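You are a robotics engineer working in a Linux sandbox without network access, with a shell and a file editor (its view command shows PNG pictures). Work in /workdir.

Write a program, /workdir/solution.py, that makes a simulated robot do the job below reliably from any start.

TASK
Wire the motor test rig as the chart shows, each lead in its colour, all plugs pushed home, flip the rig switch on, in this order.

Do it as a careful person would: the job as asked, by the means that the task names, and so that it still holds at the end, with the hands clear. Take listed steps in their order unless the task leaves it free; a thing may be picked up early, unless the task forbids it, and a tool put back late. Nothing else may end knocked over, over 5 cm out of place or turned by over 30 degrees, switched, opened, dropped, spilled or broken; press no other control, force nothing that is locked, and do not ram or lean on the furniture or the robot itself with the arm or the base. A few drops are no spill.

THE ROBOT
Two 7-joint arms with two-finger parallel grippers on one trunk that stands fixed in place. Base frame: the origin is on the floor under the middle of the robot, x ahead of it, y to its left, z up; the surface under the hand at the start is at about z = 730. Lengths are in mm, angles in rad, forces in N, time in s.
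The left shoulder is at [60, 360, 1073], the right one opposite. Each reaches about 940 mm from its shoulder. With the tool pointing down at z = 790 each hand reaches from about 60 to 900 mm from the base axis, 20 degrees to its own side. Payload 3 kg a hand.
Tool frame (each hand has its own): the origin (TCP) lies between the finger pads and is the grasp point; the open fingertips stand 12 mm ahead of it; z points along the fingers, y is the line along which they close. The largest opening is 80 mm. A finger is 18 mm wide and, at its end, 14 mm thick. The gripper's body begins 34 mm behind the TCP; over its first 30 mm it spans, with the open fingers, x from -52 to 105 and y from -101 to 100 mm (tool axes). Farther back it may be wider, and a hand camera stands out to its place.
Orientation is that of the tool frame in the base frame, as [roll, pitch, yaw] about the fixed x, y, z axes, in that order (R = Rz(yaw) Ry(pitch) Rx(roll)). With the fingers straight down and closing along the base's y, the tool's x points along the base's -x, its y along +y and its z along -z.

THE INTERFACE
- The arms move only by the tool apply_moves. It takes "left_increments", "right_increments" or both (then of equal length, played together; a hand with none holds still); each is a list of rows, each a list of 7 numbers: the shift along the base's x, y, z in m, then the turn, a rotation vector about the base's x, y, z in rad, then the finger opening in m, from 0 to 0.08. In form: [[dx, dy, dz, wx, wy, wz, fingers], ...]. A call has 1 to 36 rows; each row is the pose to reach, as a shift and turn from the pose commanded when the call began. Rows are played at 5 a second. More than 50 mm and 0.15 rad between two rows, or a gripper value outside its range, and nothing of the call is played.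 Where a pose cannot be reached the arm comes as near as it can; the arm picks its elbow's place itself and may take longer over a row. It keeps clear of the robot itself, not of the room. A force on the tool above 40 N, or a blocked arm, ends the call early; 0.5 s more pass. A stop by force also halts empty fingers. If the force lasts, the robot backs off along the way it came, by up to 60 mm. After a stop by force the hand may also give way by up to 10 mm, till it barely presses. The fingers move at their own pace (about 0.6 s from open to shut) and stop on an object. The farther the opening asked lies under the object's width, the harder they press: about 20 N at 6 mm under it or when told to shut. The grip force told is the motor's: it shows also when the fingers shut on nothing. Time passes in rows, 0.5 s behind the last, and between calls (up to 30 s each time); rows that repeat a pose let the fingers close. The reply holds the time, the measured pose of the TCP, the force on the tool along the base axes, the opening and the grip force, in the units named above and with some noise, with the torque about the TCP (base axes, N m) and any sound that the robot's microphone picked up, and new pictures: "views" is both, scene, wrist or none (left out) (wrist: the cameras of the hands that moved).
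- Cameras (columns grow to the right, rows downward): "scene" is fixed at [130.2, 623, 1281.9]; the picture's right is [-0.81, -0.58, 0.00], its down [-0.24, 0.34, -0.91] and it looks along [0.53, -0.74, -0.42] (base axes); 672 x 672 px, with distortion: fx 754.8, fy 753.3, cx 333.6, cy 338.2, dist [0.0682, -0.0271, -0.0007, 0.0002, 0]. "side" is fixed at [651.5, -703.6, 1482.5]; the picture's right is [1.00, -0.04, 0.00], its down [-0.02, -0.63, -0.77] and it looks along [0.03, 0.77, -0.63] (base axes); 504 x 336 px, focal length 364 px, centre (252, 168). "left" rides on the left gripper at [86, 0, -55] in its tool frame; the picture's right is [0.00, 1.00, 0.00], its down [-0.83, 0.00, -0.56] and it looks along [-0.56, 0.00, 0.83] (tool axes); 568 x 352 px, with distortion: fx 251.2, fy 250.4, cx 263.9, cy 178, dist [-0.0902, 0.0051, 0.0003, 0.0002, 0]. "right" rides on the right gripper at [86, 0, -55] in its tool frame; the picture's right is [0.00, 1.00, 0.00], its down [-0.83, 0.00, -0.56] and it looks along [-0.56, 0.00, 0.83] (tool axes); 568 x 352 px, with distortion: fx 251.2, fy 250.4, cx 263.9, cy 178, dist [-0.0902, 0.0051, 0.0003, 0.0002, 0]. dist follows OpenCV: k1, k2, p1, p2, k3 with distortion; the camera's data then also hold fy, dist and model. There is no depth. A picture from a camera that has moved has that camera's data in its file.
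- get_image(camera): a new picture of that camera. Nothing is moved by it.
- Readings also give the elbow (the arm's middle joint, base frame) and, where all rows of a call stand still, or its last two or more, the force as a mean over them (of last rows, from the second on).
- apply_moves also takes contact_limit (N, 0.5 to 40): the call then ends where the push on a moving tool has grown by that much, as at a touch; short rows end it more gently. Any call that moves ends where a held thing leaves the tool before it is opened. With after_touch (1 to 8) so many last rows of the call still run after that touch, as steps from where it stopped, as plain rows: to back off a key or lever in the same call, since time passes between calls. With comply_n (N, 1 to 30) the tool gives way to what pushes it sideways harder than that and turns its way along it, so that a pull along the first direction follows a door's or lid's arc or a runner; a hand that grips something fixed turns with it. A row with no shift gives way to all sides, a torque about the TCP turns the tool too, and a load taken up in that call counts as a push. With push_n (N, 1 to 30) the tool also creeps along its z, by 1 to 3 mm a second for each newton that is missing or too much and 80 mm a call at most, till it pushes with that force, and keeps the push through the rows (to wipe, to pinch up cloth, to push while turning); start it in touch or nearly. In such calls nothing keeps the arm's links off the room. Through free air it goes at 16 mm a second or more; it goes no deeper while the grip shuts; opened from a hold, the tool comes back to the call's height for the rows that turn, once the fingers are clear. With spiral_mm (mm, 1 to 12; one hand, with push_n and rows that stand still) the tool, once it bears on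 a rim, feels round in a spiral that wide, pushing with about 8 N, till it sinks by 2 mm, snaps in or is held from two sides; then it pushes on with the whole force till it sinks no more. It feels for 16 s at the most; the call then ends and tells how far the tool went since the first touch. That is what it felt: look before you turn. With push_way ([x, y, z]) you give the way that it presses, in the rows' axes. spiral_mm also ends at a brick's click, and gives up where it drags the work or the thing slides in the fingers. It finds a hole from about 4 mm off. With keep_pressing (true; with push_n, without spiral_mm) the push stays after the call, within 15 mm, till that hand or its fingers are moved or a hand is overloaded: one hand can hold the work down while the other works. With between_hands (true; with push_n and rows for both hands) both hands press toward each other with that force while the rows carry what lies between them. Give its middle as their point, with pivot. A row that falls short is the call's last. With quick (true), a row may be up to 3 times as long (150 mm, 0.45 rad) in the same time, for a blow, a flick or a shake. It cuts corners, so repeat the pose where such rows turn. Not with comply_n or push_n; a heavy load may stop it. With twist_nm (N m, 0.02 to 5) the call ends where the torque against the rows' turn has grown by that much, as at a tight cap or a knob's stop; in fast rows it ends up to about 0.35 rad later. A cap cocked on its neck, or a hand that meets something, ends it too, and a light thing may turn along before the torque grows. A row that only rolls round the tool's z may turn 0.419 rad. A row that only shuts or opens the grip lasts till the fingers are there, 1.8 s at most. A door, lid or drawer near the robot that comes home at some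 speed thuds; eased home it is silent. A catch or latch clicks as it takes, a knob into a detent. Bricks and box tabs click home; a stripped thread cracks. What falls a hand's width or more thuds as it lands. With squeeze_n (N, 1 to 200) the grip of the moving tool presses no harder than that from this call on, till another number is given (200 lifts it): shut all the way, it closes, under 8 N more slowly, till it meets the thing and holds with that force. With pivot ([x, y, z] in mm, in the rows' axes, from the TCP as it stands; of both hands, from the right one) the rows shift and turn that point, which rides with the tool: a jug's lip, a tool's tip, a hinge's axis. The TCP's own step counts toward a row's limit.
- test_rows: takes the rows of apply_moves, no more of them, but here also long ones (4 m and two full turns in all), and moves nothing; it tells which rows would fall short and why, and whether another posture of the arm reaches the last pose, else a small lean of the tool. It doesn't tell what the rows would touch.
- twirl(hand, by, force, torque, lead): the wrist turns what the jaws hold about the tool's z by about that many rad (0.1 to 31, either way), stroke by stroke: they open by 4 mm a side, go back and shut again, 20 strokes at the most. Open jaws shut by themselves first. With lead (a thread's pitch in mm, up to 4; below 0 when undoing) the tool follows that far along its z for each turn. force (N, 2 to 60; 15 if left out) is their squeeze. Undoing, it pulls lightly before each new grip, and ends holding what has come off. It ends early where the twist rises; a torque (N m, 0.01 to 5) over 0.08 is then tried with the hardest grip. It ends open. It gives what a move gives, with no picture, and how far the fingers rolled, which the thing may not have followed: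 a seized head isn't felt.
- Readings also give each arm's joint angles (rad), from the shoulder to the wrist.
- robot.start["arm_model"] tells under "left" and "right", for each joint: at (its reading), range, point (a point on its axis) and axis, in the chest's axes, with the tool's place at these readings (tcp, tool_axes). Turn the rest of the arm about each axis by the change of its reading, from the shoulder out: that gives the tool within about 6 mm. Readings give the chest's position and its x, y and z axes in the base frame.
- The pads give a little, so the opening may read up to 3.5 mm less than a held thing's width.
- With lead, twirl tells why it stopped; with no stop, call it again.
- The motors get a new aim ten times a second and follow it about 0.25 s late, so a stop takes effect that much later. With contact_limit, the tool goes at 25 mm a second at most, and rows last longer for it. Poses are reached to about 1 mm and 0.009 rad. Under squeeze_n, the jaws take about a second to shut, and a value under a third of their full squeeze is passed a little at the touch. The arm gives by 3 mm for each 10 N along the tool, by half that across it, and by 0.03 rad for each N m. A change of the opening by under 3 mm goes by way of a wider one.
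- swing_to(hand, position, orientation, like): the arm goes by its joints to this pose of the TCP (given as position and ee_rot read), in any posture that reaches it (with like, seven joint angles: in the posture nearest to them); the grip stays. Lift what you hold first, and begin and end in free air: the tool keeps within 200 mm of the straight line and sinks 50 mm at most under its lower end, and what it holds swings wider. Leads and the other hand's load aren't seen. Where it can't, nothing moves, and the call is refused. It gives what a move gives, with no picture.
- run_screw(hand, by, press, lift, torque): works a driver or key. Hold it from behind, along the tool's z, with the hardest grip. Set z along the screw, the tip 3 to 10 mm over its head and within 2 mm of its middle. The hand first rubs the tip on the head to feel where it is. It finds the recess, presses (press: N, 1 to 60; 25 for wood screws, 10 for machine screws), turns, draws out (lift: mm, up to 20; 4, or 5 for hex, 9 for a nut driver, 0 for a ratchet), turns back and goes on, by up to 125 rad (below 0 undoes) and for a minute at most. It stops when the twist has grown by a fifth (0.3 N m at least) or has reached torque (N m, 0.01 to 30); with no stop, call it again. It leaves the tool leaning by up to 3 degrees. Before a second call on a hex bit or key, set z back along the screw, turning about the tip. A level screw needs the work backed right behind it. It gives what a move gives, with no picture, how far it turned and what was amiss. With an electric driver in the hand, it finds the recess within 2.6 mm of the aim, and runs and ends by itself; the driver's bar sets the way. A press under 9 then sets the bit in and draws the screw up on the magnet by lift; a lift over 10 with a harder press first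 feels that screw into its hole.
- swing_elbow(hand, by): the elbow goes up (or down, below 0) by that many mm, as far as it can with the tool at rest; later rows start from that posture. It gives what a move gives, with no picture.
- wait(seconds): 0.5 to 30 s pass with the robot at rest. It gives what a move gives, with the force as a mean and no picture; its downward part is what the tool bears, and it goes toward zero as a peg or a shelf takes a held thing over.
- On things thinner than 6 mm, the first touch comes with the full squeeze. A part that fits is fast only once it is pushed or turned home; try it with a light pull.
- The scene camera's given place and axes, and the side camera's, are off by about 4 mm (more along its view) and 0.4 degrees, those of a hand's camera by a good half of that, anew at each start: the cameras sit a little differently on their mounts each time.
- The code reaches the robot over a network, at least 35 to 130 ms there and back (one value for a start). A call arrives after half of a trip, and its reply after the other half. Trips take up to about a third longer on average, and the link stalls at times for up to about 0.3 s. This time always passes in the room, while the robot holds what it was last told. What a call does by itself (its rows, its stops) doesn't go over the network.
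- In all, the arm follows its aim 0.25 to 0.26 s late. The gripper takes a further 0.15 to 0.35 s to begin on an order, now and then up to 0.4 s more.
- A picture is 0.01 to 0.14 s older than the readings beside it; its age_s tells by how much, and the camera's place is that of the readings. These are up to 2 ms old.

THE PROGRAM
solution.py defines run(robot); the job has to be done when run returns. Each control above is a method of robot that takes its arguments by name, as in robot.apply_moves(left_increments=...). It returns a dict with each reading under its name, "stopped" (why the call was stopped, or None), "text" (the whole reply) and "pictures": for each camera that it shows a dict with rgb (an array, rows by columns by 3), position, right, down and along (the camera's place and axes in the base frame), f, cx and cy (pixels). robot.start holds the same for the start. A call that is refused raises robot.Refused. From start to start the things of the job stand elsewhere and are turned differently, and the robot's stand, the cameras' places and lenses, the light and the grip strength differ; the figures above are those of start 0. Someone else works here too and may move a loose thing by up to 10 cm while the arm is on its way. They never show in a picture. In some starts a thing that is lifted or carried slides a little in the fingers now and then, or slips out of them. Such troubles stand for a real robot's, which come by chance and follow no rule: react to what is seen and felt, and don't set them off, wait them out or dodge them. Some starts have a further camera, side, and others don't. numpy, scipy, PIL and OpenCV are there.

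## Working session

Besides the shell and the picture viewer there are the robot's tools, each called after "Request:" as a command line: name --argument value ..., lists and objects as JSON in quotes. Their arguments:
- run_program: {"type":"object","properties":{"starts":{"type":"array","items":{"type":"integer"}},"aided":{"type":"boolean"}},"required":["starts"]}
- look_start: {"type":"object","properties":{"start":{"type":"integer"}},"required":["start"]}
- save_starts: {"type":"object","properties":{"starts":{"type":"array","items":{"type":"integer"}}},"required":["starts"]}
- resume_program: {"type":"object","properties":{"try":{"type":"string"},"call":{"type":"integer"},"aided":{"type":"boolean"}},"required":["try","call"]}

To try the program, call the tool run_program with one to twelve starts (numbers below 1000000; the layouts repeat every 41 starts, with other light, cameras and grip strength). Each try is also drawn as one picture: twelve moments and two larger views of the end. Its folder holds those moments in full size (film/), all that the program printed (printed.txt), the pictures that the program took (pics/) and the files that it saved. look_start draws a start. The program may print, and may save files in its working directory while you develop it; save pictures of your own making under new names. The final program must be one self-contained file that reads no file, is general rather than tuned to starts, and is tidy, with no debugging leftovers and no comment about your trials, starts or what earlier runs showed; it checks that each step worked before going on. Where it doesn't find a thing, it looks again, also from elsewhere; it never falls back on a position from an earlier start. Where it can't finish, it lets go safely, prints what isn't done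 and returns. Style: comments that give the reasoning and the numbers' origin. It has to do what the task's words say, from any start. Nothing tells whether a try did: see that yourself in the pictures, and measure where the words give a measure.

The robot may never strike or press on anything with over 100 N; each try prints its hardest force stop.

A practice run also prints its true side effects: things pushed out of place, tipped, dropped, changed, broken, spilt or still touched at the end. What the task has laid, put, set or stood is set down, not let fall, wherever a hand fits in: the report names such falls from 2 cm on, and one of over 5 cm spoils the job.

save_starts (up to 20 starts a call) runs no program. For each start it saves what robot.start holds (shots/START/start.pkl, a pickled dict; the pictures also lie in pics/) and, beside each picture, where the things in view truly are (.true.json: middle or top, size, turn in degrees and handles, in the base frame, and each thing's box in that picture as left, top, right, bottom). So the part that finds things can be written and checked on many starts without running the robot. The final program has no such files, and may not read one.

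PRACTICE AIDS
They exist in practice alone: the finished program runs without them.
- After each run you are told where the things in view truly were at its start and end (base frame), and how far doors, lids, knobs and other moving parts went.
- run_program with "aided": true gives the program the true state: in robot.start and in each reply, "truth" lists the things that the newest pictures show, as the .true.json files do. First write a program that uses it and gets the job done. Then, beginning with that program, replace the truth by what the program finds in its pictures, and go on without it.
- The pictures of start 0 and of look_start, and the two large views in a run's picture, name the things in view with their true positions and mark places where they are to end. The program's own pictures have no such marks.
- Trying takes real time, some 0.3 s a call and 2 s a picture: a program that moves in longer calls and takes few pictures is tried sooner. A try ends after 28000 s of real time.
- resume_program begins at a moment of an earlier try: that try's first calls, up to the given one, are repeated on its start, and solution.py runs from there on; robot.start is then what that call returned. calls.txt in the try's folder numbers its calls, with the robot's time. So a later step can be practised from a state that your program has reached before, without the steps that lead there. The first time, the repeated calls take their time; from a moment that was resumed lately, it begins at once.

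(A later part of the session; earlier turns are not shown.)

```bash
        raise Trouble("the switch isn't to be seen")

    def switch_on(self):
        """Slide the knob with the shut fingers' side.  It moves at 3 N; at 6 N it is at its stop."""
        arms = self.arms
        y = self.find_knob()
        for push in (6, 9, 12):
            # The fingers are 14 mm thick and the knob reaches 7 mm from its middle.
            beside = pose([KNOB[0], y + 28, KNOB[2] + 10], 0, 0.3)
            arms.use(arms.easier_hand([beside]))
            if arms.travel(shifted(beside, z=40), opening=0) and arms.move(beside, contact_limit=5):
                arms.trim(beside)
                arms.move(shifted(beside, y=-14 - KNOB_TRAVEL), step=1.2, contact_limit=push)
                print("  switch", arms.pose().round(1), arms.reading("force"), arms.reply.get("heard"))  #dev
                arms.move(shifted(arms.pose(), y=5, z=20), contact_limit=10)
            y = self.find_knob()
            if y < KNOB[1] - 0.8 * KNOB_TRAVEL:
                self.switched_on = True
                return
        raise Trouble("the switch doesn't stay on")

    # ---- All of it --------------------------------------------------------------------
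    def do(self):
        self.locate_rig()
        self.read_chart()
        self.measure_bench()
        self.lay_out()
        for _ in range(3):
            self.wire()
            if self.check_plugs():
                self.switch_on()
                return
            self.leads.clear()
        raise Trouble("not all plugs could be pushed home")

    def clear_hands(self):
        if self.taken_from is not None:
            self.put_back()
        self.arms.park()

    def report(self):
        if self.switched_on:
            return "Done: all five leads are wired as the chart shows, and the rig is on."
        empty = [name for socket, name in enumerate(SOCKET_NAMES) if socket not in self.seated]
        return ("Not done: " + (f"no plug is home in {', '.join(empty)}; " if empty else "")
                + "the rig isn't switched on.")


def run(robot):
    job = Job(robot)
    for step in (job.do, job.clear_hands):
        try:
            step()
        except (Trouble, robot.Refused) as trouble:
            print("Stopped:", trouble)
    print(job.report())
EOF
python - <<'EOF'
s=open('src/p1_base.py').read()
s=s.replace("from itertools import combinations","from itertools import combinations, product")
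open('src/p1_base.py','w').write(s)
s=open('src/p3_scene.py').read()
s=s.replace('''        self.points = np.r_[self.ends, curve]
''','''        self.points = np.r_[self.ends, curve]
        self.beneath = set()            # the colours of the leads that pass over it
''')
s=s.replace('''                    best[1].doubt = (misfit, other_misfit, cable_misfit)
        return best[1]''','''                    best[1].doubt = (misfit, other_misfit, cable_misfit)  #dev
        if best[1]:
            best[1].beneath = self.lying_over(colour, best[1].points)
        return best[1]''')
s=s.replace("        self.last = misfit.min()\n","        self.last = misfit.min()  #dev\n")
open('src/p3_scene.py','w').write(s)
s=open('build.py').read()
s=s.replace("if sys.argv[1]!='final':","if sys.argv[1]=='final':\n    text=''.join(l for l in text.splitlines(True) if not l.rstrip().endswith('#dev'))\nelse:")
open('build.py','w').write(s)
EOF
python build.py dev; cat > tmp/t_plan.py <<'EOF'
import sys; sys.path.insert(0,'tmp')
from lg import *
from p6_job import *
W={'red': (0, 2), 'black': (1, 3), 'yellow': (4, 7), 'blue': (5, 9), 'green': (6, 8)}
class R: pass
def mkjob(r):
    rb=R(); rb.start=r; j=Job(rb); j.arms.frame=Frame(*r['frame']); j.arms.mounts=r['mounts']; j.arms.hand=r['hand']; j.wiring=W; j.bench_edge=-300; return j
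if __name__=='__main__':
    L=load('runs/009_start2'); sc=Scene(Sight(mkview(r)) for r in pics(L)[-3:])
    print([(c,k,sc.plug_gap(c,k),round(sc.last,2)) for c in W for k in W[c]])
    for run in sys.argv[1:]:
        Rs=pics(load(run),'survey')[:7]; j=mkjob(Rs[-1]); t=time.time()
        sc=Scene(Sight(mkview(r)) for r in Rs)
        for c in COLOURS: j.leads[c]=sc.lead(c,-300)
        print(run,round(time.time()-t,1),{c:j.leads[c].beneath for c in COLOURS})
        order = sorted(j.leads, key=lambda colour: -j.leads[colour].points[:, 1].mean())
        for c,lane in zip(order,LANES):
            t=time.time(); p=min(j.plan_whole(j.leads[c],sc,lane,COLOURS),key=lambda p:p[0],default=None)
            print('  ',c,np.round(j.leads[c].doubt,2).tolist(),p and (round(float(p[0]),2),p[1],p[2],p[3],p[5][0],p[5][-1]),round(time.time()-t,1))
EOF
python tmp/t_plan.py runs/007_start{20,38,3,13} | sed 's/array//g'
```

```text
1463 lines
[('red', 0, np.float64(-0.25), np.float64(0.17)), ('red', 2, np.float64(-0.25), np.float64(0.13)), ('black', 1, np.float64(0.0), np.float64(0.22)), ('black', 3, np.float64(2.5), np.float64(0.19)), ('yellow', 4, None, np.float64(0.98)), ('yellow', 7, None, np.float64(0.97)), ('blue', 5, np.float64(1.25), np.float64(0.17)), ('blue', 9, np.float64(0.75), np.float64(0.18)), ('green', 6, np.float64(0.0), np.float64(0.1)), ('green', 8, np.float64(0.0), np.float64(0.13))]
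runs/007_start20 8.9 {'red': {'black'}, 'black': set(), 'yellow': set(), 'blue': set(), 'green': set()}
   black [0.16, 0.17, 1.1] (1.57, 'left', 21, ([-174.8,  237.7,   12.7,   -0.1,    0. ]), ([-61.4, 255. , 274.5,  -1.6,   0. ]), ([-312. ,  255. ,   14.7,   -1.6,    0. ])) 1.2
   red [0.14, 0.19, 0.96] (0.99, 'left', 28, ([-256.9,  229.1,   41.7,   -0.6,    0. ]), ([-129.2,  120. ,  235.3,   -1.6,    0. ]), ([-342. ,  120. ,   14.7,   -1.6,    0. ])) 1.1
   green [0.07, 0.08, 1.11] (0.29, 'left', 31, ([-217.5,  155.1,   12.7,   -2. ,    0. ]), ([-145.4,    0. ,  218.5,   -1.6,    0. ]), ([-342. ,    0. ,   14.7,   -1.6,    0. ])) 1.5
   yellow [0.11, 0.12, 0.81] (0.45, 'left', 30, ([-191.7,   17.1,   12.7,    4.7,    0. ]), ([-145.4, -120. ,  218.5,   -1.6,    0. ]), ([-342. , -120. ,   14.7,   -1.6,    0. ])) 1.7
   blue [0.1, 0.12, 0.92] (0.44, 'left', 30, ([-189.4, -185.4,   12.7,    5. ,    0. ]), ([-145.4, -255. ,  218.5,   -1.6,    0.3]), ([-342. , -255. ,   14.7,   -1.6,    0. ])) 1.7
runs/007_start38 8.4 {'red': {'black'}, 'black': {'red'}, 'yellow': set(), 'blue': {'yellow'}, 'green': set()}
   red [0.1, 0.12, 1.03] (1.29, 'left', 19, ([-209.8,  147.2,   41.5,    3.5,    0. ]), ([-83.3, 255. , 282.9,  -1.6,   0. ]), ([-342. ,  255. ,   14.7,   -1.6,    0. ])) 1.0
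   black [0.22, 0.24, 0.87] (1.21, 'left', 39, ([-211.9,  115.3,   12.7,    6. ,    0. ]), ([-99.5, 135. , 266.1,  -1.6,   0. ]), ([-342. ,  135. ,   14.7,   -1.6,    0. ])) 1.2
   green [0.08, 0.09, 1.07] (0.62, 'left', 27, ([-232.6,  -45.2,   12.7,    4.2,    0. ]), ([-123.8,    0. ,  240.9,   -1.6,    0. ]), ([-342. ,    0. ,   14.7,   -1.6,    0. ])) 1.2
   yellow [0.11, 0.13, 0.76] (0.55, 'left', 30, ([-214.2, -120.5,   12.7,    4.7,    0. ]), ([-145.4, -120. ,  218.5,   -1.6,    0.3]), ([-342. , -120. ,   14.7,   -1.6,    0. ])) 1.1
   blue [0.09, 0.11, 1.01] (1.38, 'right', 21, ([-272. , -212.1,   12.7,    0.1,    0. ]), ([ -16.8, -255. ,  268.9,    1.6,    0. ]), ([-262. , -255. ,   14.7,    1.6,    0. ])) 1.2Traceback (most recent call last):
  File "/workdir/tmp/t_plan.py", line 15, in <module>
    print(run,round(time.time()-t,1),{c:j.leads[c].beneath for c in COLOURS})
                                        ^^^^^^^^^^^^^^^^^^
AttributeError: 'NoneType' object has no attribute 'beneath'
```

```bash
cd /workdir && wc -l src/*.py && cat src/p1_base.py src/p2_see.py
```

```text
   26 src/dev_tail.py
  278 src/p1_base.py
   65 src/p2_see.py
  268 src/p3_scene.py
  192 src/p4_arms.py
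  131 src/p5_plan.py
  500 src/p6_job.py
 1460 total
from itertools import combinations, product

import cv2
import numpy as np
from scipy import ndimage
from scipy.optimize import least_squares
from scipy.spatial import cKDTree
from scipy.spatial.transform import Rotation

# --------------------------------------------------------------------------------------
# Sizes, in mm.  The rig frame has its origin on the bench under the middle of the socket
# row; X points into the sockets, Y to the left, Z up.  The sizes of the rig, the leads and
# the hand are measured in rectified hand-camera pictures, unless they are marked as given.
# --------------------------------------------------------------------------------------
BENCH_Z = 730.0                 # given, and only a first guess: the sockets refine it
SOCKET_NAMES = ("battery +", "battery -", "controller +", "controller -",
                "A", "B", "C", "U", "V", "W")
SOCKET_Y = np.array([189.0, 153, 90, 54, 14, -22, -58, -117, -153, -189])
SOCKET_Z = 53.0
SOCKETS = np.c_[np.zeros(10), SOCKET_Y, np.full(10, SOCKET_Z)]
# What a hand must not touch: X from, X to, Y from, Y to, top.
RIG_BLOCKS = ((-10, 85, -230, 232, 8),        # base board
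              (0, 72, -214, 216, 76),         # the three housings
              (27, 70, -35, 65, 90),          # heat sink
              (30, 68, -200, -125, 113),      # motor
              (42, 58, 158, 184, 90),         # switch knob, in either position
              (85, 400, -400, 400, 60),       # the chart, which leans back
              (130, 400, -400, 400, 330))
CHART_X = 250.0                               # about where its row of dots is
KNOB = np.array([50.0, 176.0, 83.0])          # middle of the switch knob when off
KNOB_TRAVEL = 10.0                            # towards -Y, where the housing says ON

PLUG_RADIUS = 5.5
PLUG_BARREL = 21.0              # from the shoulder (the face that meets the socket) backwards
PLUG_LENGTH = 30.0              # barrel and taper
PIN_LENGTH = 15.0
CABLE_RADIUS = 2.0
CABLE_LENGTH = 305.0
LEAD_SPAN = 152.0               # from the bend of a lead lying in a U to its barrels' middles
COLOURS = ("red", "black", "yellow", "blue", "green")
# Hue (degrees) and saturation of the leads, with the bench taken as white.
PAINTS = {"red": (2.0, 0.73), "yellow": (47.0, 0.80), "green": (134.0, 0.60), "blue": (222.0, 0.68)}

FINGER_TIP = 12.0               # given: fingertips ahead of the TCP
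FINGER_HALF_WIDTH = 9.0         # given
FINGER_THICKNESS = 14.0         # given
CAMERA_IN_TOOL = np.array([86.0, 0.0, -55.0])                           # given
TOOL_DOWN = np.diag([-1.0, 1.0, -1.0])                                  # given
SIDE = {"left": 1.0, "right": -1.0}


class Trouble(Exception):
    """Something that ends the job; the text says what."""


def unit(v):
    return v / np.maximum(np.linalg.norm(v, axis=-1, keepdims=True), 1e-9)


def wrap(angle):
    return (angle + np.pi) % (2 * np.pi) - np.pi


def heading(yaw, pitch=0.0):
    return np.array([np.cos(yaw) * np.cos(pitch), np.sin(yaw) * np.cos(pitch), np.sin(pitch)])


def about_z(yaw):
    return Rotation.from_euler("z", yaw).as_matrix()


def tool_axes(yaw, tilt):
    """Fingers down, leaning their tips forward by tilt; the camera trails behind the heading."""
    return about_z(yaw) @ Rotation.from_euler("y", -tilt).as_matrix() @ TOOL_DOWN


def ramp(x, low, high):
    return np.clip((x - low) / (high - low), 0.0, 1.0)


def grid(*axes):
    return np.stack(np.meshgrid(*axes, indexing="ij"), -1)


class Frame:
    """An upright frame (origin, yaw) in the base frame."""

    def __init__(self, origin=(0.0, 0.0, 0.0), yaw=0.0):
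        self.origin, self.yaw, self.axes = np.array(origin, float), float(yaw), about_z(yaw)

    def to_base(self, points):
        return np.asarray(points, float) @ self.axes.T + self.origin

    def from_base(self, points):
        return (np.asarray(points, float) - self.origin) @ self.axes


# --------------------------------------------------------------------------------------
# Pictures
# --------------------------------------------------------------------------------------
class View:
    """A hand-camera picture, with its camera placed in a chosen frame."""

    def __init__(self, reply, hand):
        picture = reply["pictures"][hand]
        self.hand = hand
        self.rgb = np.asarray(picture["rgb"], np.float32)
        self.grey = self.rgb.mean(axis=2)
        self.lens = np.array([[picture["f"], 0, picture["cx"]],
                              [0, picture.get("fy", picture["f"]), picture["cy"]], [0, 0, 1.0]])
        self.dist = np.array(picture.get("dist", np.zeros(5)), float)
        u, _, vt = np.linalg.svd(np.array([picture[k] for k in ("right", "down", "along")], float))
        self.told = np.array(picture["position"], float), u @ vt
        self.tool = (np.array(reply[hand + "_position"], float),
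                     Rotation.from_euler("xyz", reply[hand + "_ee_rot"]).as_matrix())
        self.opening = reply[hand + "_grip_width"]
        self.place(Frame(), np.zeros(6))
        self.clear = self.off_fingers(margin=3.5)
        self.maps = None

    def place(self, frame, mount):
        """mount is the camera's error on the hand: shift and turn in the camera's own axes."""
        position, axes = self.told
        self.position = frame.from_base(position + mount[:3] @ axes)
        self.axes = Rotation.from_rotvec(mount[3:]).as_matrix() @ axes @ frame.axes
        self.tcp, self.tcp_axes = frame.from_base(self.tool[0]), frame.axes.T @ self.tool[1]
        return self

    def project(self, points):
        q = (np.asarray(points, float) - self.position) @ self.axes.T
        depth = np.maximum(q[..., 2], 1e-3)
        # Far outside the picture the lens formula folds back, so it is cut off there.
        x, y = np.clip(q[..., 0] / depth, -1.7, 1.7), np.clip(q[..., 1] / depth, -1.2, 1.2)
        k1, k2, p1, p2, k3 = self.dist
        r2 = x * x + y * y
        radial = 1 + r2 * (k1 + r2 * (k2 + r2 * k3))
        u = x * radial + 2 * p1 * x * y + p2 * (r2 + 2 * x * x)
        v = y * radial + p1 * (r2 + 2 * y * y) + 2 * p2 * x * y
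        return np.stack([u * self.lens[0, 0] + self.lens[0, 2],
                         v * self.lens[1, 1] + self.lens[1, 2]], -1)

    def on_plane(self, pixels, axis, value):
        """Where the rays through the pixels meet the plane on which coordinate axis is value."""
        pixels = np.asarray(pixels, float).reshape(-1, 1, 2)
        flat = cv2.undistortPointsIter(pixels, self.lens, self.dist, None, None, (3, 20, 1e-5))
        rays = np.c_[flat.reshape(-1, 2), np.ones(len(pixels))] @ self.axes
        return self.position + rays * ((value - self.position[axis]) / rays[:, axis])[:, None]

    def sample(self, points, *images):
        """The images' values where the points appear; 0 outside the picture."""
        pixels = self.project(points).astype(np.float32)
        shape, count = pixels.shape[:-1], pixels.size // 2
        rows = np.resize(pixels, (-(-count // 1024), 1024, 2))      # remap limits its width
        values = [cv2.remap(image, rows, None, cv2.INTER_LINEAR) for image in images]
        return [v.reshape((-1,) + v.shape[2:])[:count].reshape(shape + v.shape[2:])
                for v in values]

    def off_fingers(self, margin):
        """1 where the picture shows the room, 0 where it may show the hand's own fingers."""
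        mask = np.ones(self.grey.shape, np.float32)
        inner = self.opening / 2 - margin
        tip = [(y, z) for y in (inner, inner + FINGER_THICKNESS + 2 * margin)
               for z in (FINGER_TIP + margin, -10)]
        shank = tip[1::2] + [(inner + 9, -25), (inner + 26 + 2 * margin, -25),
                             (inner + 9, -50), (inner + 26 + 2 * margin, -50)]
        for sign in (-1, 1):
            for outline in (tip, shank):
                corners = np.array([(x, sign * y, z) for y, z in outline for x in (-11, 11)])
                pixels = self.project(self.tcp + corners @ self.tcp_axes.T)
                cv2.fillConvexPoly(mask, cv2.convexHull(pixels.round().astype(np.int32)), 0.0)
        mask[[0, -1]] = mask[:, [0, -1]] = 0
        return mask


# --------------------------------------------------------------------------------------
# The rig: found by its row of ten sockets, each a dark hole in a light ring
# --------------------------------------------------------------------------------------
def find_rig(views):
    """A first estimate of the rig frame from distant views, or None."""
    step = 2.0
    xs, ys = np.arange(400, 950, step), np.arange(-600, 600, step)
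    spots = grid(xs, ys, [BENCH_Z + SOCKET_Z])[:, :, 0]
    turn = np.arange(8) * np.pi / 4
    circle = np.c_[np.zeros(8), np.cos(turn), np.sin(turn)]
    likeness = np.zeros(spots.shape[:2], np.float32)
    for view in views:
        light = np.log(view.grey + 10)
        hole, clear = view.sample(spots, light, view.clear)
        ring = np.array([view.sample(spots + 5.3 * c, light)[0] for c in circle])
        wall = np.array([view.sample(spots + 11 * c, light)[0] for c in circle[[0, 4, 5, 6, 7]]])
        # A ring is lighter than its hole all the way round, and no darker than the housing.
        contrast = np.sort(ring, axis=0)[1] - hole + np.minimum(ring.mean(0) - wall.mean(0), 0)
        likeness = np.maximum(likeness, np.clip(contrast, 0, 0.25) / 0.25 * (clear > 0.99))
    likeness = ndimage.maximum_filter(likeness, (5, 3))
    best = (0.0, None)
    for yaw in np.arange(-0.5, 0.501, 0.01):
        def row_sum(offsets):
            shifts = np.round(np.outer(offsets, [-np.sin(yaw), np.cos(yaw)]) / step).astype(int)
            return sum(np.roll(likeness, -s, (0, 1)) for s in shifts)
        # Print and fins answer everywhere; sockets answer only at their own spacing.
        score = row_sum(SOCKET_Y) - row_sum((SOCKET_Y[1:] + SOCKET_Y[:-1]) / 2)
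        score = ndimage.gaussian_filter(score, 1.0)
        i, j = np.unravel_index(score.argmax(), score.shape)
        if score[i, j] > best[0]:
            best = (score[i, j], Frame((xs[i], ys[j], BENCH_Z), yaw))
    return best[1] if best[0] > 4.0 else None


def find_sockets(view, reach):
    """{socket number: pixel} for the empty sockets seen within reach mm of where they belong."""
    step, radius = 0.25, 9.0              # the ring ends at 7.5 mm and its label begins at 9.5
    half = int(radius / step)
    rings = np.hypot(*np.mgrid[-half:half + 1, -half:half + 1]) * step
    bands = [((rings >= r) & (rings < r + 1)).astype(np.float32) for r in np.arange(radius)]
    disc = sum(bands)
    span = np.arange(-(reach + radius), reach + radius + step / 2, step)
    found = {}
    for number, socket in enumerate(SOCKETS):
        patch, clear = view.sample(socket + grid([0.0], span, span)[0], view.grey, view.clear)

        def mean(image, kernel):
            return cv2.matchTemplate(image, kernel / kernel.sum(), cv2.TM_CCORR)
        # The middle is where most of the patch's variance is explained by the radius alone.
        patch = patch - patch.mean()
        means, level = [mean(patch, band) for band in bands], mean(patch, disc)
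        explained = sum(band.sum() * (m - level) ** 2 for band, m in zip(bands, means)) / disc.sum()
        score = explained / (mean(patch * patch, disc) - level ** 2 + 4)
        score *= (means[5] - means[0] > 6) & (mean(clear, disc) > 0.999)
        i, j = np.unravel_index(score.argmax(), score.shape)
        around = score[max(i - 1, 0):i + 2, max(j - 1, 0):j + 2]
        if score[i, j] < 0.7 or around.shape != (3, 3) or around.min() <= 0:
            continue
        peak = [k + (a - c) / (2 * (a - 2 * b + c) - 1e-9)
                for k, (a, b, c) in ((i, around[:, 1]), (j, around[1]))]
        found[number] = view.project(socket + np.r_[0, np.array(peak) * step - reach])
    return found


def fit_rig(views, frame, mounts, bench_z, bench_spread):
    """Fit the rig frame and both cameras' mounting errors to the sockets in all views.

    Views from different hand orientations tell the two apart.  The mounts are held towards
    zero by their given spread, a good half of 4 mm and 0.4 degrees.  Only the height can't
    be told from a camera's error, so it is held towards bench_z.
    Returns the frame, the mounts and how many sightings agree with them for each hand.
    """
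    spread = np.tile([2.5, 2.5, 3.5, 0.005, 0.005, 0.005], 2)
    pixel_noise = 0.3

    def unpack(p):
        errors = p[4:] * spread
        return Frame(p[:3], p[3] / 200), {"left": errors[:6], "right": errors[6:]}

    def misses(p):
        rig, errors = unpack(p)
        return [view.place(rig, errors[view.hand]).project(SOCKETS[k]) - pixel
                for view, k, pixel in sightings]

    def costs(p):
        # The arcsinh keeps a false sighting from pulling at the rest.
        seen = np.arcsinh(np.vstack(misses(p)).ravel() / pixel_noise)
        return np.r_[seen, p[4:], (p[2] - bench_z) / bench_spread]

    p = np.r_[frame.origin, frame.yaw * 200, np.r_[mounts["left"], mounts["right"]] / spread]
    for reach in (12.0, 3.0):
        frame, mounts = unpack(p)
        sightings = []
        for view in views:
            found = find_sockets(view.place(frame, mounts[view.hand]), reach)
            if found:
                sightings.append((view, list(found), np.array(list(found.values()))))
        if not sightings:
            return frame, mounts, dict.fromkeys(SIDE, 0)
        p = least_squares(costs, p).x
    agree = dict.fromkeys(SIDE, 0)
    for (view, _, _), miss in zip(sightings, misses(p)):
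        agree[view.hand] += int((np.linalg.norm(miss, axis=1) < 1.0).sum())
    return (*unpack(p), agree)
from p1_base import *
#---
# --------------------------------------------------------------------------------------
# Colours and the chart
# --------------------------------------------------------------------------------------
def colour_masks(rgb, white, size):
    """For each lead colour, the share of each pixel that shows it.

    Dividing by white removes exposure and colour cast.  The hand's shadow halves the light,
    so darkness is judged against the picture with all that is under size pixels painted over.
    """
    image = (rgb / np.maximum(white, 1)).astype(np.float32)
    hue, saturation, value = cv2.split(cv2.cvtColor(image, cv2.COLOR_RGB2HSV))
    disc = cv2.getStructuringElement(cv2.MORPH_ELLIPSE, (int(size) | 1,) * 2)
    around = cv2.morphologyEx(cv2.GaussianBlur(value, (0, 0), 0.7), cv2.MORPH_CLOSE, disc)
    shade = value / around.clip(0.1, 1.15)
    masks = {"black": ramp(shade, 0.72, 0.35) * ramp(saturation * shade, 0.22, 0.12)}
    for colour, (own_hue, own_saturation) in PAINTS.items():
        # Wood and cardboard (hue 30 to 36) lie close to yellow, hence its narrow band.
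        band = (11.0, 7.0) if colour == "yellow" else (24.0, 14.0)
        masks[colour] = (ramp(np.abs((hue - own_hue + 180) % 360 - 180), *band)
                         * ramp(saturation / own_saturation, 0.25, 0.85) * ramp(shade, 0.15, 0.3))
    return masks


def depth_inside(mask):
    """For each pixel of a mask, its distance from the edge."""
    return cv2.distanceTransform(mask.astype(np.uint8), cv2.DIST_L2, 5).clip(0, 99)


def read_chart(views):
    """{colour: its two socket numbers} from the chart's row of ten dots, or None.

    The dots stand in the order of the sockets, each in the colour of its lead.  The views
    are from one spot, so they fit together on any plane; a pixel of the mosaic is 1 mm.
    """
    plane = grid([CHART_X], np.arange(330, -330, -1.0), np.arange(70, 280, 1.0))[0]
    samples = [view.sample(plane, view.rgb, view.clear) for view in views]
    weight = sum(clear for _, clear in samples)
    rgb = sum(rgb * clear[..., None] for rgb, clear in samples) / np.maximum(weight, 1e-3)[..., None]
    seen = weight > 0.5
    if seen[230:430].mean() < 0.3:
        return None
    paper = np.median(rgb[230:430][seen[230:430]], axis=0)
    dots = []
    for colour, mask in colour_masks(np.where(seen[..., None], rgb, paper), paper, 25).items():
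        depth = cv2.GaussianBlur(depth_inside(mask > 0.4), (0, 0), 1.0)
        peaks, count = ndimage.label((depth == ndimage.maximum_filter(depth, 15)) & (depth > 3.5))
        dots += [(depth[spot], spot, colour)
                 for spot in ndimage.maximum_position(depth, peaks, range(1, count + 1))]
    dots.sort(reverse=True)
    best = (0.0, None)
    for (_, first, _), (_, last, _) in combinations(dots, 2):
        span = np.subtract(last, first)
        if abs(span[0]) < 150 or abs(span[1]) > 0.2 * abs(span[0]):
            continue
        across = unit(np.array([-span[1], span[0]], float))
        row = [dot for dot in dots if abs(np.subtract(dot[1], first) @ across) < 4][:10]
        colours = [colour for _, _, colour in sorted(row, key=lambda dot: dot[1])]
        wiring = {c: tuple(n for n, k in enumerate(colours) if k == c) for c in COLOURS}
        # The dots are all of one size, and thicker than the lines and letters round them.
        if all(len(pair) == 2 for pair in wiring.values()) and row[-1][0] > max(
                best[0], 0.6 * row[0][0]):
            best = (row[-1][0], wiring)
    return best[1]
```

```bash
cd /workdir && cat src/p3_scene.py src/p4_arms.py
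```

```text
from p2_see import *
#---
# --------------------------------------------------------------------------------------
# The leads in space, from several views.  A plug is [X, Y, Z, yaw, pitch] of its barrel's
# middle and the way that its pin points.
# --------------------------------------------------------------------------------------
def plug_way(plug):
    yaw, pitch = plug[..., 3], plug[..., 4]
    return np.stack([np.cos(yaw) * np.cos(pitch), np.sin(yaw) * np.cos(pitch), np.sin(pitch)], -1)


def on_plug(plug, behind):
    """The point on a plug's axis so far behind its shoulder."""
    return plug[..., :3] + plug_way(plug) * (PLUG_BARREL / 2 - behind)


def seated_plug(socket):
    return np.r_[SOCKETS[socket] - [PLUG_BARREL / 2, 0, 0], 0.0, 0.0]


def plug_radius(behind):
    return np.interp(behind, [PLUG_BARREL, PLUG_LENGTH], [PLUG_RADIUS, CABLE_RADIUS + 0.6])


def descend(cost, start, sizes, rounds):
    """Pattern search: cost takes many parameter rows at once; the steps halve when stuck."""
    pattern = grid(*[[0, -1, 1]] * len(start)).reshape(-1, len(start)) * sizes
    best, value = np.array(start, float), np.inf
    for level in range(rounds):
        for _ in range(4):
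            tries = best + pattern / 2 ** level
            values = cost(tries)
            best, value = tries[values.argmin()], values.min()
            if values.argmin() == 0:
                break
    return best, value


def find_bench_edge(views):
    """X of the bench's front edge: where the brightness steps, all along the rig."""
    xs = np.arange(-420, -200, 1.0)
    spots = grid(xs, np.arange(-250, 250, 5.0), [0.0])[:, :, 0]
    steps = np.zeros(len(xs) - 4)
    for view in views:
        light, clear = view.sample(spots, np.log(view.grey + 10), view.clear)
        steps += ((light[4:] - light[:-4]) * (np.minimum(clear[4:], clear[:-4]) > 0.99)).sum(1)
    return xs[np.abs(steps).argmax() + 2]


class Sight:
    """What one view says about each colour: for every pixel the distance to the colour's
    edge (below 0 inside), whether the view can tell, and whether another lead is in front."""

    def __init__(self, view):
        self.view = view
        clear = view.clear
        spots = grid(np.arange(-280, -20, 6.0), np.arange(-250, 300, 6.0), [0.0]).reshape(-1, 3)
        bench, shown = view.sample(spots, view.rgb, view.clear)
        bench = bench[shown > 0.99] if (shown > 0.99).sum() > 50 else view.rgb.reshape(-1, 3)
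        size = view.lens[0, 0] * 26 / max(view.position[2], 80)         # two plugs side by side
        masks = colour_masks(view.rgb, np.median(bench, axis=0), size)
        # Blue and black can't be told from the housings and their shadows.
        off_rig = clear.copy()
        for x0, x1, y0, y1, top in RIG_BLOCKS[1:4]:
            edges = view.project(grid([x0 - 1.0, x1], np.linspace(y0, y1, 15), [0.0, top]))
            cv2.fillConvexPoly(off_rig, cv2.convexHull(edges.reshape(-1, 2).astype(np.int32)), 0.0)
        tells = {c: off_rig if c in ("blue", "black") else clear for c in COLOURS}
        shows = {c: (masks[c] * tells[c] > 0.45).astype(np.uint8) for c in COLOURS}
        # Slivers of shadow beside other leads are not black cable; glints are no holes.
        square = np.ones((3, 3), np.uint8)
        painted = cv2.dilate(sum(shows[c] for c in PAINTS), square)
        shows["black"] = cv2.morphologyEx(shows["black"], cv2.MORPH_CLOSE, square)
        shows["black"] &= cv2.morphologyEx(shows["black"], cv2.MORPH_OPEN, square) | (painted == 0)
        bridge = cv2.getStructuringElement(cv2.MORPH_ELLIPSE, (int(size * 0.4) | 1,) * 2)
        self.maps = {}
        for colour, own in shows.items():
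            hidden = (cv2.dilate(sum(shows[c] for c in COLOURS if c != colour), square) > 0) & (own == 0)
            whole = (own > 0) | (hidden & (cv2.morphologyEx(own, cv2.MORPH_CLOSE, bridge) > 0))
            edge = np.where(whole, 0.5 - depth_inside(whole), depth_inside(~whole) - 0.5)
            self.maps[colour] = np.dstack([edge, tells[colour], hidden]).astype(np.float32)

    def read(self, colour, points):
        """At each point: mm to the colour's edge, 1 if the view can tell, 1 if hidden."""
        values = self.view.sample(points, self.maps[colour])[0]
        scale = np.abs((points - self.view.position) @ self.view.axes[2]) / self.view.lens[0, 0]
        return values[..., 0] * scale, 1.0 * (values[..., 1] > 0.99), values[..., 2]

    def plug_misfit(self, colour, plugs):
        """Summed misfit of the plugs' outlines, and the number of points that were in view."""
        way = plug_way(plugs)[:, None]
        ray = unit(plugs[:, None, :3] - self.view.position)
        side = unit(np.cross(way, ray))
        over = np.cross(way, side)
        over *= -np.sign((over * ray).sum(-1, keepdims=True) * (way * ray).sum(-1, keepdims=True))
        flank = np.array([2.5, 7, 11.5, 16, 20, 24, 27.5])
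        rim = np.radians([30, 50, 130, 150])              # the pin hides the middle of the rim
        core = np.array([7.0, 13, 19, 36, 42])            # the last two lie on the cable
        behind = np.r_[flank, flank, np.full(4, 0.5), core]
        sideways = np.r_[plug_radius(flank), -plug_radius(flank), PLUG_RADIUS * np.cos(rim), 0 * core]
        upwards = np.r_[0 * flank, 0 * flank, PLUG_RADIUS * np.sin(rim), 0 * core]
        points = (plugs[:, None, :3] + way * (PLUG_BARREL / 2 - behind)[:, None]
                  + side * sideways[:, None] + over * upwards[:, None])
        edge, tells, hidden = self.read(colour, points)
        miss = edge - np.r_[np.zeros(18), -4.8, -4.8, -4.8, -1.0, -1.0]
        miss[:, 18:21] = np.maximum(miss[:, 18:21], 0)
        miss[:, 21:] = np.sign(miss[:, 21:]) * np.maximum(np.abs(miss[:, 21:]) - 1, 0)
        misfit = miss ** 2 / (miss ** 2 + 1.5 ** 2)
        weight = np.r_[np.ones(14), np.full(4, 2.0), np.ones(5)] * tells
        return (weight * np.minimum(misfit, 1 - 0.6 * hidden)).sum(1), weight.sum(1)


class Lead:
    """A lead as it was last seen.  Its curve begins at the first of its loose plugs."""

    def __init__(self, colour, plugs, curve):
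        self.colour, self.plugs, self.curve = colour, plugs, curve
        self.ends = np.array([on_plug(plug, behind) for plug in plugs
                              for behind in range(-15, 30, 5)]).reshape(-1, 3)
        self.points = np.r_[self.ends, curve]
        self.beneath = set()            # the colours of the leads that pass over it


class Scene:
    """Several sights of the leads, taken while nothing moved."""

    def __init__(self, sights):
        self.sights = list(sights)

    def gap(self, colour, points):
        """A lower bound on the distance in mm from each point to the lead of that colour."""
        gap = np.full(points.shape[:-1], -99.0)
        count = np.zeros(points.shape[:-1])
        for sight in self.sights:
            edge, tells, _ = sight.read(colour, points)
            gap, count = np.where(tells > 0, np.maximum(gap, edge), gap), count + tells
        # One view alone can't place anything that is off the bench.
        return np.where((count > 1) | ((count == 1) & (points[..., 2] < 12)), gap, 30.0)

    def lying_over(self, colour, points):
        """The colours of the leads that pass over any of these points of a lead."""
        _, tells, hidden = np.stack([sight.read(colour, points) for sight in self.sights], axis=1)
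        beneath = (tells * hidden).sum(0) > 0.6 * np.maximum(tells.sum(0), 1)
        column = points[:, None] + np.outer(np.r_[4, np.arange(16, 60, 4)], [0, 0, 1])
        # The views can't tell 4 mm of height, but they show which cable hides the other.
        return {other for other in COLOURS if other != colour
                for met in [self.gap(other, column) < 0.3] if (met[:, 0] & beneath).any() or met[:, 1:].any()}

    def plug_misfit(self, colour, plugs):
        """About 0.1 for a true plug, over 0.4 for anything else."""
        sums = np.sum([sight.plug_misfit(colour, plugs) for sight in self.sights], axis=0)
        lowest = plugs[:, 2] - PLUG_RADIUS - PLUG_BARREL / 2 * np.abs(np.sin(plugs[:, 4]))
        # Where the views leave it open, a plug lies flat on the bench.
        resting = 0.05 * np.maximum(-lowest, 0) + 0.015 * np.tanh((plugs[:, 2] - PLUG_RADIUS) / 3)
        return (sums[0] + 5.0) / (sums[1] + 8.0) + resting + 0.03 * np.abs(plugs[:, 4])

    def fit_plug(self, colour, guess):
        return descend(lambda plugs: self.plug_misfit(colour, plugs), guess,
                       [2.0, 2.0, 2.0, 0.16, 0.16], 4)

    def plugs(self, colour, bench_edge, hints=()):
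        """[(misfit, plug)] for what looks like loose plugs of a colour, the surest first."""
        spots = grid(np.arange(bench_edge + 8, 110, 2.0), np.arange(-380, 380, 2.0), [PLUG_RADIUS, 11])
        total, count = np.zeros(spots.shape[:-1]), np.zeros(spots.shape[:-1])
        for sight in self.sights:
            edge, tells, _ = sight.read(colour, spots)
            total, count = total + tells * np.clip(-edge, 0, 5), count + tells
        thickness = total / np.maximum(count, 1) - 0.6 / np.maximum(count, 0.1)
        guesses = list(hints)
        for _ in range(7):
            spot = spots[np.unravel_index(thickness.argmax(), thickness.shape)]
            if thickness.max() < 2.6:
                break
            thickness[np.linalg.norm(spots - spot, axis=-1) < 10] = 0
            tries = np.array([np.r_[spot + along * heading(yaw), yaw, 0] for along in range(-8, 9, 2)
                              for yaw in np.arange(-np.pi, np.pi, np.pi / 18)])
            misfit = self.plug_misfit(colour, tries)
            first = tries[misfit.argmin()]
            turned = np.abs(wrap(tries[:, 3] - first[3])) > 2
            guesses += [first, tries[turned][misfit[turned].argmin()]]
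        found = []
        for plug, misfit in sorted((self.fit_plug(colour, g) for g in guesses), key=lambda f: f[1]):
            views = sum(sight.read(colour, plug[None, :3])[1][0] for sight in self.sights)
            at_socket = np.linalg.norm(SOCKETS - on_plug(plug, 0), axis=1).min() < 20
            if (misfit < 0.4 and views > 1 and not at_socket
                    and all(np.linalg.norm(plug[:3] - other[:3]) > 9 for _, other in found)):
                found.append((misfit, np.r_[plug[:3], wrap(plug[3]), plug[4]]))
        return found

    def lead(self, colour, bench_edge, socket=None):
        """The lead of a colour, or None; socket is the one that holds one end of it, if any."""
        if socket is None:
            pairs = combinations(self.plugs(colour, bench_edge)[:3], 2)
        else:
            # The cable also leads to a plug that doesn't lie on the bench.
            curve, _ = self.trace(colour, seated_plug(socket))
            x, y, z = way = unit(curve[-1] - curve[-4])
            hint = np.r_[curve[-1] + way * (PLUG_LENGTH - PLUG_BARREL / 2), np.arctan2(y, x), np.arcsin(z)]
            pairs = [(found, (0.15, seated_plug(socket)))
                     for found in self.plugs(colour, bench_edge, [hint])[:2]]
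        best = (1.25, None)
        for (misfit, plug), (other_misfit, other) in pairs:
            if misfit + other_misfit + 0.2 < best[0]:
                curve, cable_misfit = self.trace(colour, plug, other)
                doubt = misfit + other_misfit + 0.25 * cable_misfit
                if doubt < best[0]:
                    best = (doubt, Lead(colour, [plug, other][:2 if socket is None else 1], curve))
                    best[1].doubt = (misfit, other_misfit, cable_misfit)  #dev
        if best[1]:
            best[1].beneath = self.lying_over(colour, best[1].points)
        return best[1]

    def plug_gap(self, colour, socket):
        """How many mm a plug of the colour stands out of the socket, or None if there is none."""
        gaps = np.arange(-2, PIN_LENGTH, 0.25)
        tries = seated_plug(socket) + grid(-gaps, [-0.6, 0, 0.6], [0.0], [0.0], [0.0]).reshape(-1, 5)
        misfit = self.plug_misfit(colour, tries)
        self.last = misfit.min()  #dev
        return gaps[misfit.argmin() // 3] if misfit.min() < 0.42 else None

    def cable_misfit(self, colour, points):
        """mm by which the points miss the middle of a cable, on average over the views."""
        total, count = np.full(len(points), 1.0), np.full(len(points), 0.5)
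        for sight in self.sights:
            edge, tells, hidden = sight.read(colour, points)
            miss = np.minimum(np.clip(edge + CABLE_RADIUS, 0, 6), 6 - 4.2 * hidden)
            total, count = total + tells * miss, count + tells
        return total / count

    def trace(self, colour, plug, end=None):
        """The cable from a plug on, as points 5 mm apart, and its mean misfit.

        A beam search over smooth curves of the cable's length; with end, the other plug.
        """
        step, width = 5.0, 250
        cone = np.array([(0.0, 0.0)] + [(bend, turn) for bend, count in ((0.11, 6), (0.24, 10), (0.42, 12))
                                        for turn in np.arange(count) * 2 * np.pi / count])
        curves, ways, costs = on_plug(plug, PLUG_LENGTH)[None, None], -plug_way(plug)[None], np.zeros(1)
        best = (np.inf, None)
        for count in range(1, int(CABLE_LENGTH / step) + (4 if end is not None else 1)):
            level = unit(np.cross(ways, [0.01, 0.02, 1.0]))[:, None]
            aside = level * np.cos(cone[:, 1:]) + np.cross(ways[:, None], level) * np.sin(cone[:, 1:])
            ways = (ways[:, None] * np.cos(cone[:, :1]) + aside * np.sin(cone[:, :1])).reshape(-1, 3)
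            parents = np.repeat(np.arange(len(curves)), len(cone))
            points = curves[parents, -1] + step * ways
            # Bends cost a little; so does height, as the views can't always tell it.
            costs = ((costs[:, None] + 5 * cone[:, 0] ** 2).ravel() + self.cable_misfit(colour, points)
                     + 0.15 * np.tanh((points[:, 2] - CABLE_RADIUS) / 5) + np.maximum(1.5 - points[:, 2], 0))
            if end is not None:
                # No curve may stray farther from its end than the rest of the cable reaches.
                left = np.linalg.norm(points - on_plug(end, PLUG_LENGTH), axis=1)
                costs += 0.3 * np.maximum(left - (CABLE_LENGTH + 20 - count * step), 0)
            order = np.argsort(costs)[:12 * width]
            cells = np.c_[points[order] / 1.5, ways[order] / 0.3].round()      # keeps the beam wide
            keep = order[np.sort(np.unique(cells, axis=0, return_index=True)[1])[:width]]
            curves = np.concatenate([curves[parents[keep]], points[keep, None]], axis=1)
            ways, costs = ways[keep], costs[keep]
            if end is not None and count * step > CABLE_LENGTH - 25:
                totals = costs + left[keep]
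                best = min(best, (totals.min() / count, curves[totals.argmin()]), key=lambda b: b[0])
        return (best[1], best[0]) if end is not None else (curves[0], costs[0] / count)


def knob_y(view):
    """Y of the red switch knob, seen from in front of it; None if it isn't to be seen."""
    spots = KNOB + grid(np.arange(-12, 16, 0.5), np.arange(-30, 20, 0.5), [4.0])[:, :, 0]
    edge, tells, _ = Sight(view).read("red", spots)
    red = (edge < 0) & (tells > 0)
    return spots[red][:, 1].mean() if red.sum() > 300 else None
from p3_scene import *
#---
# --------------------------------------------------------------------------------------
# The arms.  A pose is [X, Y, Z, yaw, tilt] of the TCP in the rig frame.
# --------------------------------------------------------------------------------------
SHOULDER = np.array([60.0, 360.0])            # given, for the left arm
PARKING = np.array([430.0, 540.0, 1030.0])    # base frame; clear of the other arm's work
TRAVEL_Z = 140.0                              # fingertips above the motor, the tallest part
OPEN = 80.0


def pose(position, yaw=0.0, tilt=0.0):
    return np.r_[position, yaw, tilt].astype(float)


def shifted(old, x=0.0, y=0.0, z=0.0):
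    return old + [x, y, z, 0, 0]


def at_height(old, z):
    return shifted(old, z=z - old[2])


def camera_pose(position, yaw, tilt):
    """The pose that puts the hand's camera at the position."""
    return pose(np.asarray(position) - tool_axes(yaw, tilt) @ CAMERA_IN_TOOL, yaw, tilt)


class Arms:
    """Moves one hand at a time; the other is parked, since the hands are 200 mm wide."""

    def __init__(self, robot):
        self.robot, self.reply = robot, robot.start
        self.frame = Frame((0, 0, BENCH_Z))
        self.mounts = {hand: np.zeros(6) for hand in SIDE}
        self.hand, self.opening = None, OPEN

    def reading(self, name, hand=None):
        return self.reply[f"{hand or self.hand}_{name}"]

    def axes(self, hand=None):
        """The tool's axes in the rig frame."""
        return self.frame.axes.T @ Rotation.from_euler("xyz", self.reading("ee_rot", hand)).as_matrix()

    def pose(self, hand=None):
        axes = self.axes(hand)
        return self.unwound(pose(self.frame.from_base(self.reading("position", hand)),
                                 np.arctan2(-axes[0, 1], axes[1, 1]), np.arcsin(-axes[2, 0])), hand)

    def from_shoulder(self, position, hand):
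        return self.frame.to_base(position)[:2] - SHOULDER * [1, SIDE[hand]]

    def easy_yaw(self, goal, hand):
        """The yaw that leaves the last joint in the middle of its range (from arm_model)."""
        x, y = self.from_shoulder(goal[:3], hand)
        return np.arctan2(y, x) - self.frame.yaw - SIDE[hand] * np.pi / 4

    def unwound(self, goal, hand=None):
        """The same pose, with the yaw that the wrist reaches without passing its stop."""
        middle = self.easy_yaw(goal, hand or self.hand)
        return pose(goal[:3], middle + wrap(goal[3] - middle), goal[4])

    def strain(self, poses, hand):
        """0 where all poses are well in the arm's reach, 1 at its limits."""
        worst = 0.0
        for goal in poses:
            # From arm_model: the wrist is 207 mm behind the TCP.  The elbow is straight with it
            # 800 mm from the shoulder and at its stop at 290 mm, where the wrist flips over.
            wrist = goal[:3] - 207 * tool_axes(*goal[3:])[:, 2]
            reach = np.linalg.norm(self.from_shoulder(wrist, hand))
            twist = abs(wrap(goal[3] - self.easy_yaw(goal, hand)))      # its stop is at 2.86
            worst = max(worst, (reach - 700) / 80, (380 - reach) / 62, (twist - 2.2) / 0.55)
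        return worst

    def effort(self, poses, hand):
        """What it costs to use the hand: little in easy reach, steeply more at the limits."""
        return 0.4 * self.strain(poses, hand) ** 4 + 0.08 * (hand != self.hand)

    def easier_hand(self, poses):
        return min(SIDE, key=lambda hand: self.effort(poses, hand))

    def rows(self, poses, opening):
        here, axes = self.pose()[:3], self.axes()
        return [[*(self.frame.axes @ (goal[:3] - here) / 1000),
                 *(self.frame.axes @ Rotation.from_matrix(tool_axes(*goal[3:]) @ axes.T).as_rotvec()),
                 opening / 1000] for goal in poses]

    def steps(self, path, length, turn):
        poses, last = [], self.pose()
        for goal in map(self.unwound, path):
            change = goal - last
            count = int(max(np.linalg.norm(change[:3]) / length, np.abs(change[3:]).sum() / turn)) + 1
            leg = np.linspace(last, goal, count + 1)
            # A straight line may pass too near the shoulder: bow it outwards.
            out = np.array([self.from_shoulder(p[:3], self.hand) for p in leg])
            reach = np.linalg.norm(out, axis=1)
            short = np.maximum(min(reach[0], reach[-1], 400) - reach, 0)
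            leg[:, :2] += (unit(out) * short[:, None]) @ self.frame.axes[:2, :2]
            poses += list(leg[1:])
            last = goal
        return poses

    def play(self, rows, **options):
        self.reply = self.robot.apply_moves(**{self.hand + "_increments": rows}, **options)
        return not self.reply["stopped"]

    def hold(self, count, opening=None, **options):
        self.opening = self.opening if opening is None else opening
        return self.play([[0.0] * 6 + [self.opening / 1000]] * count, **options)

    def move(self, *path, opening=None, step=40.0, settle=0, views="none", **options):
        """Go through the poses, step mm a row.  False if stopped or fallen short."""
        self.opening = self.opening if opening is None else opening
        poses = self.steps(path, step, 0.13 * min(step / 25, 1))
        while poses:
            # A call has at most 36 rows, and its rotation vectors must stay under half a turn.
            start = self.pose()
            count = next((n for n, p in enumerate(poses) if n == 32 or abs(p[3] - start[3]) > 2.4),
                         len(poses))
            part, poses = poses[:count], poses[count:]
            rows = self.rows(part + part[-1:] * (0 if poses else settle), self.opening)
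            if not self.play(rows, views="none" if poses else views, **options):
                return False
        return self.miss(path[-1]) < 8

    def miss(self, goal):
        """How far the hand is from a pose, in mm; a turn counts as at 60 mm from the TCP."""
        turn = Rotation.from_matrix(tool_axes(*goal[3:]) @ self.axes().T).magnitude()
        return max(np.linalg.norm(self.pose()[:3] - goal[:3]), 60 * turn)

    def trim(self, goal):
        """Take out the millimetre or so that friction leaves after a move."""
        for _ in range(2):
            if self.miss(goal) > 0.8:
                self.move(goal, settle=1)

    def rise(self, z=TRAVEL_Z):
        """Straight up, by feel; if a cable has caught the hand, slip out from under it."""
        for way in ((0, 0), (25, 0), (-50, 0), (25, 30), (0, -60)):
            here = self.pose()
            if here[2] > z - 5:
                return
            if any(way):
                aside = about_z(here[3]) @ [*way, 0]
                aside[0] = min(aside[0], max(-40 - here[0], 0))         # never into the rig
                self.move(shifted(here, *aside), contact_limit=8)
            # Only the first 90 mm are among the cables.
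            if self.pose()[2] > 85 or self.move(at_height(self.pose(), min(z, 90)), contact_limit=12):
                self.move(at_height(self.pose(), z))
        if self.pose()[2] < z - 20:
            raise Trouble(f"the {self.hand} hand is caught and can't rise")

    def travel(self, goal, **options):
        """To a pose in free air, over the top of everything."""
        self.rise()
        over = [at_height(goal, TRAVEL_Z)] if goal[2] < TRAVEL_Z else []
        return self.move(*over, goal, **options)

    def park(self):
        if self.hand:
            spot = PARKING * [1, SIDE[self.hand], 1]
            self.rise()
            # First high enough for the things that stand beside the rig.
            self.move(at_height(self.pose(), max(self.pose()[2], 220)),
                      pose(self.frame.from_base(spot), -self.frame.yaw), opening=OPEN)
            if self.contorted() or np.linalg.norm(self.reading("position") - spot) > 30:
                self.reply = self.robot.swing_to(
                    hand=self.hand, position=spot.tolist(), orientation=[np.pi, 0.0, np.pi],
                    like=list(self.robot.start[self.hand + "_joint angles"]))
            if np.linalg.norm(self.reading("position") - spot) > 60:
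                raise Trouble(f"the {self.hand} hand doesn't get out of the way")
        self.hand = None

    def contorted(self):
        """Whether the arm has left its elbow-up posture, in which joints 3 and 5 are near 0."""
        return np.abs(self.reading("joint angles"))[[2, 4]].max() > 1.5

    def use(self, hand):
        if hand != self.hand or self.contorted():
            self.park()
            self.hand, self.opening = hand, OPEN

    def view(self):
        return View(self.reply, self.hand).place(self.frame, self.mounts[self.hand])

    def look_from(self, goal, hand=None, opening=OPEN):
        """A picture from the pose, or from as near to it as the arm gets."""
        self.use(hand or self.easier_hand([goal]))
        self.travel(goal, opening=opening, settle=2, views="wrist")
        if self.hand not in self.reply["pictures"]:
            self.hold(2, views="wrist")
        return self.view()
```

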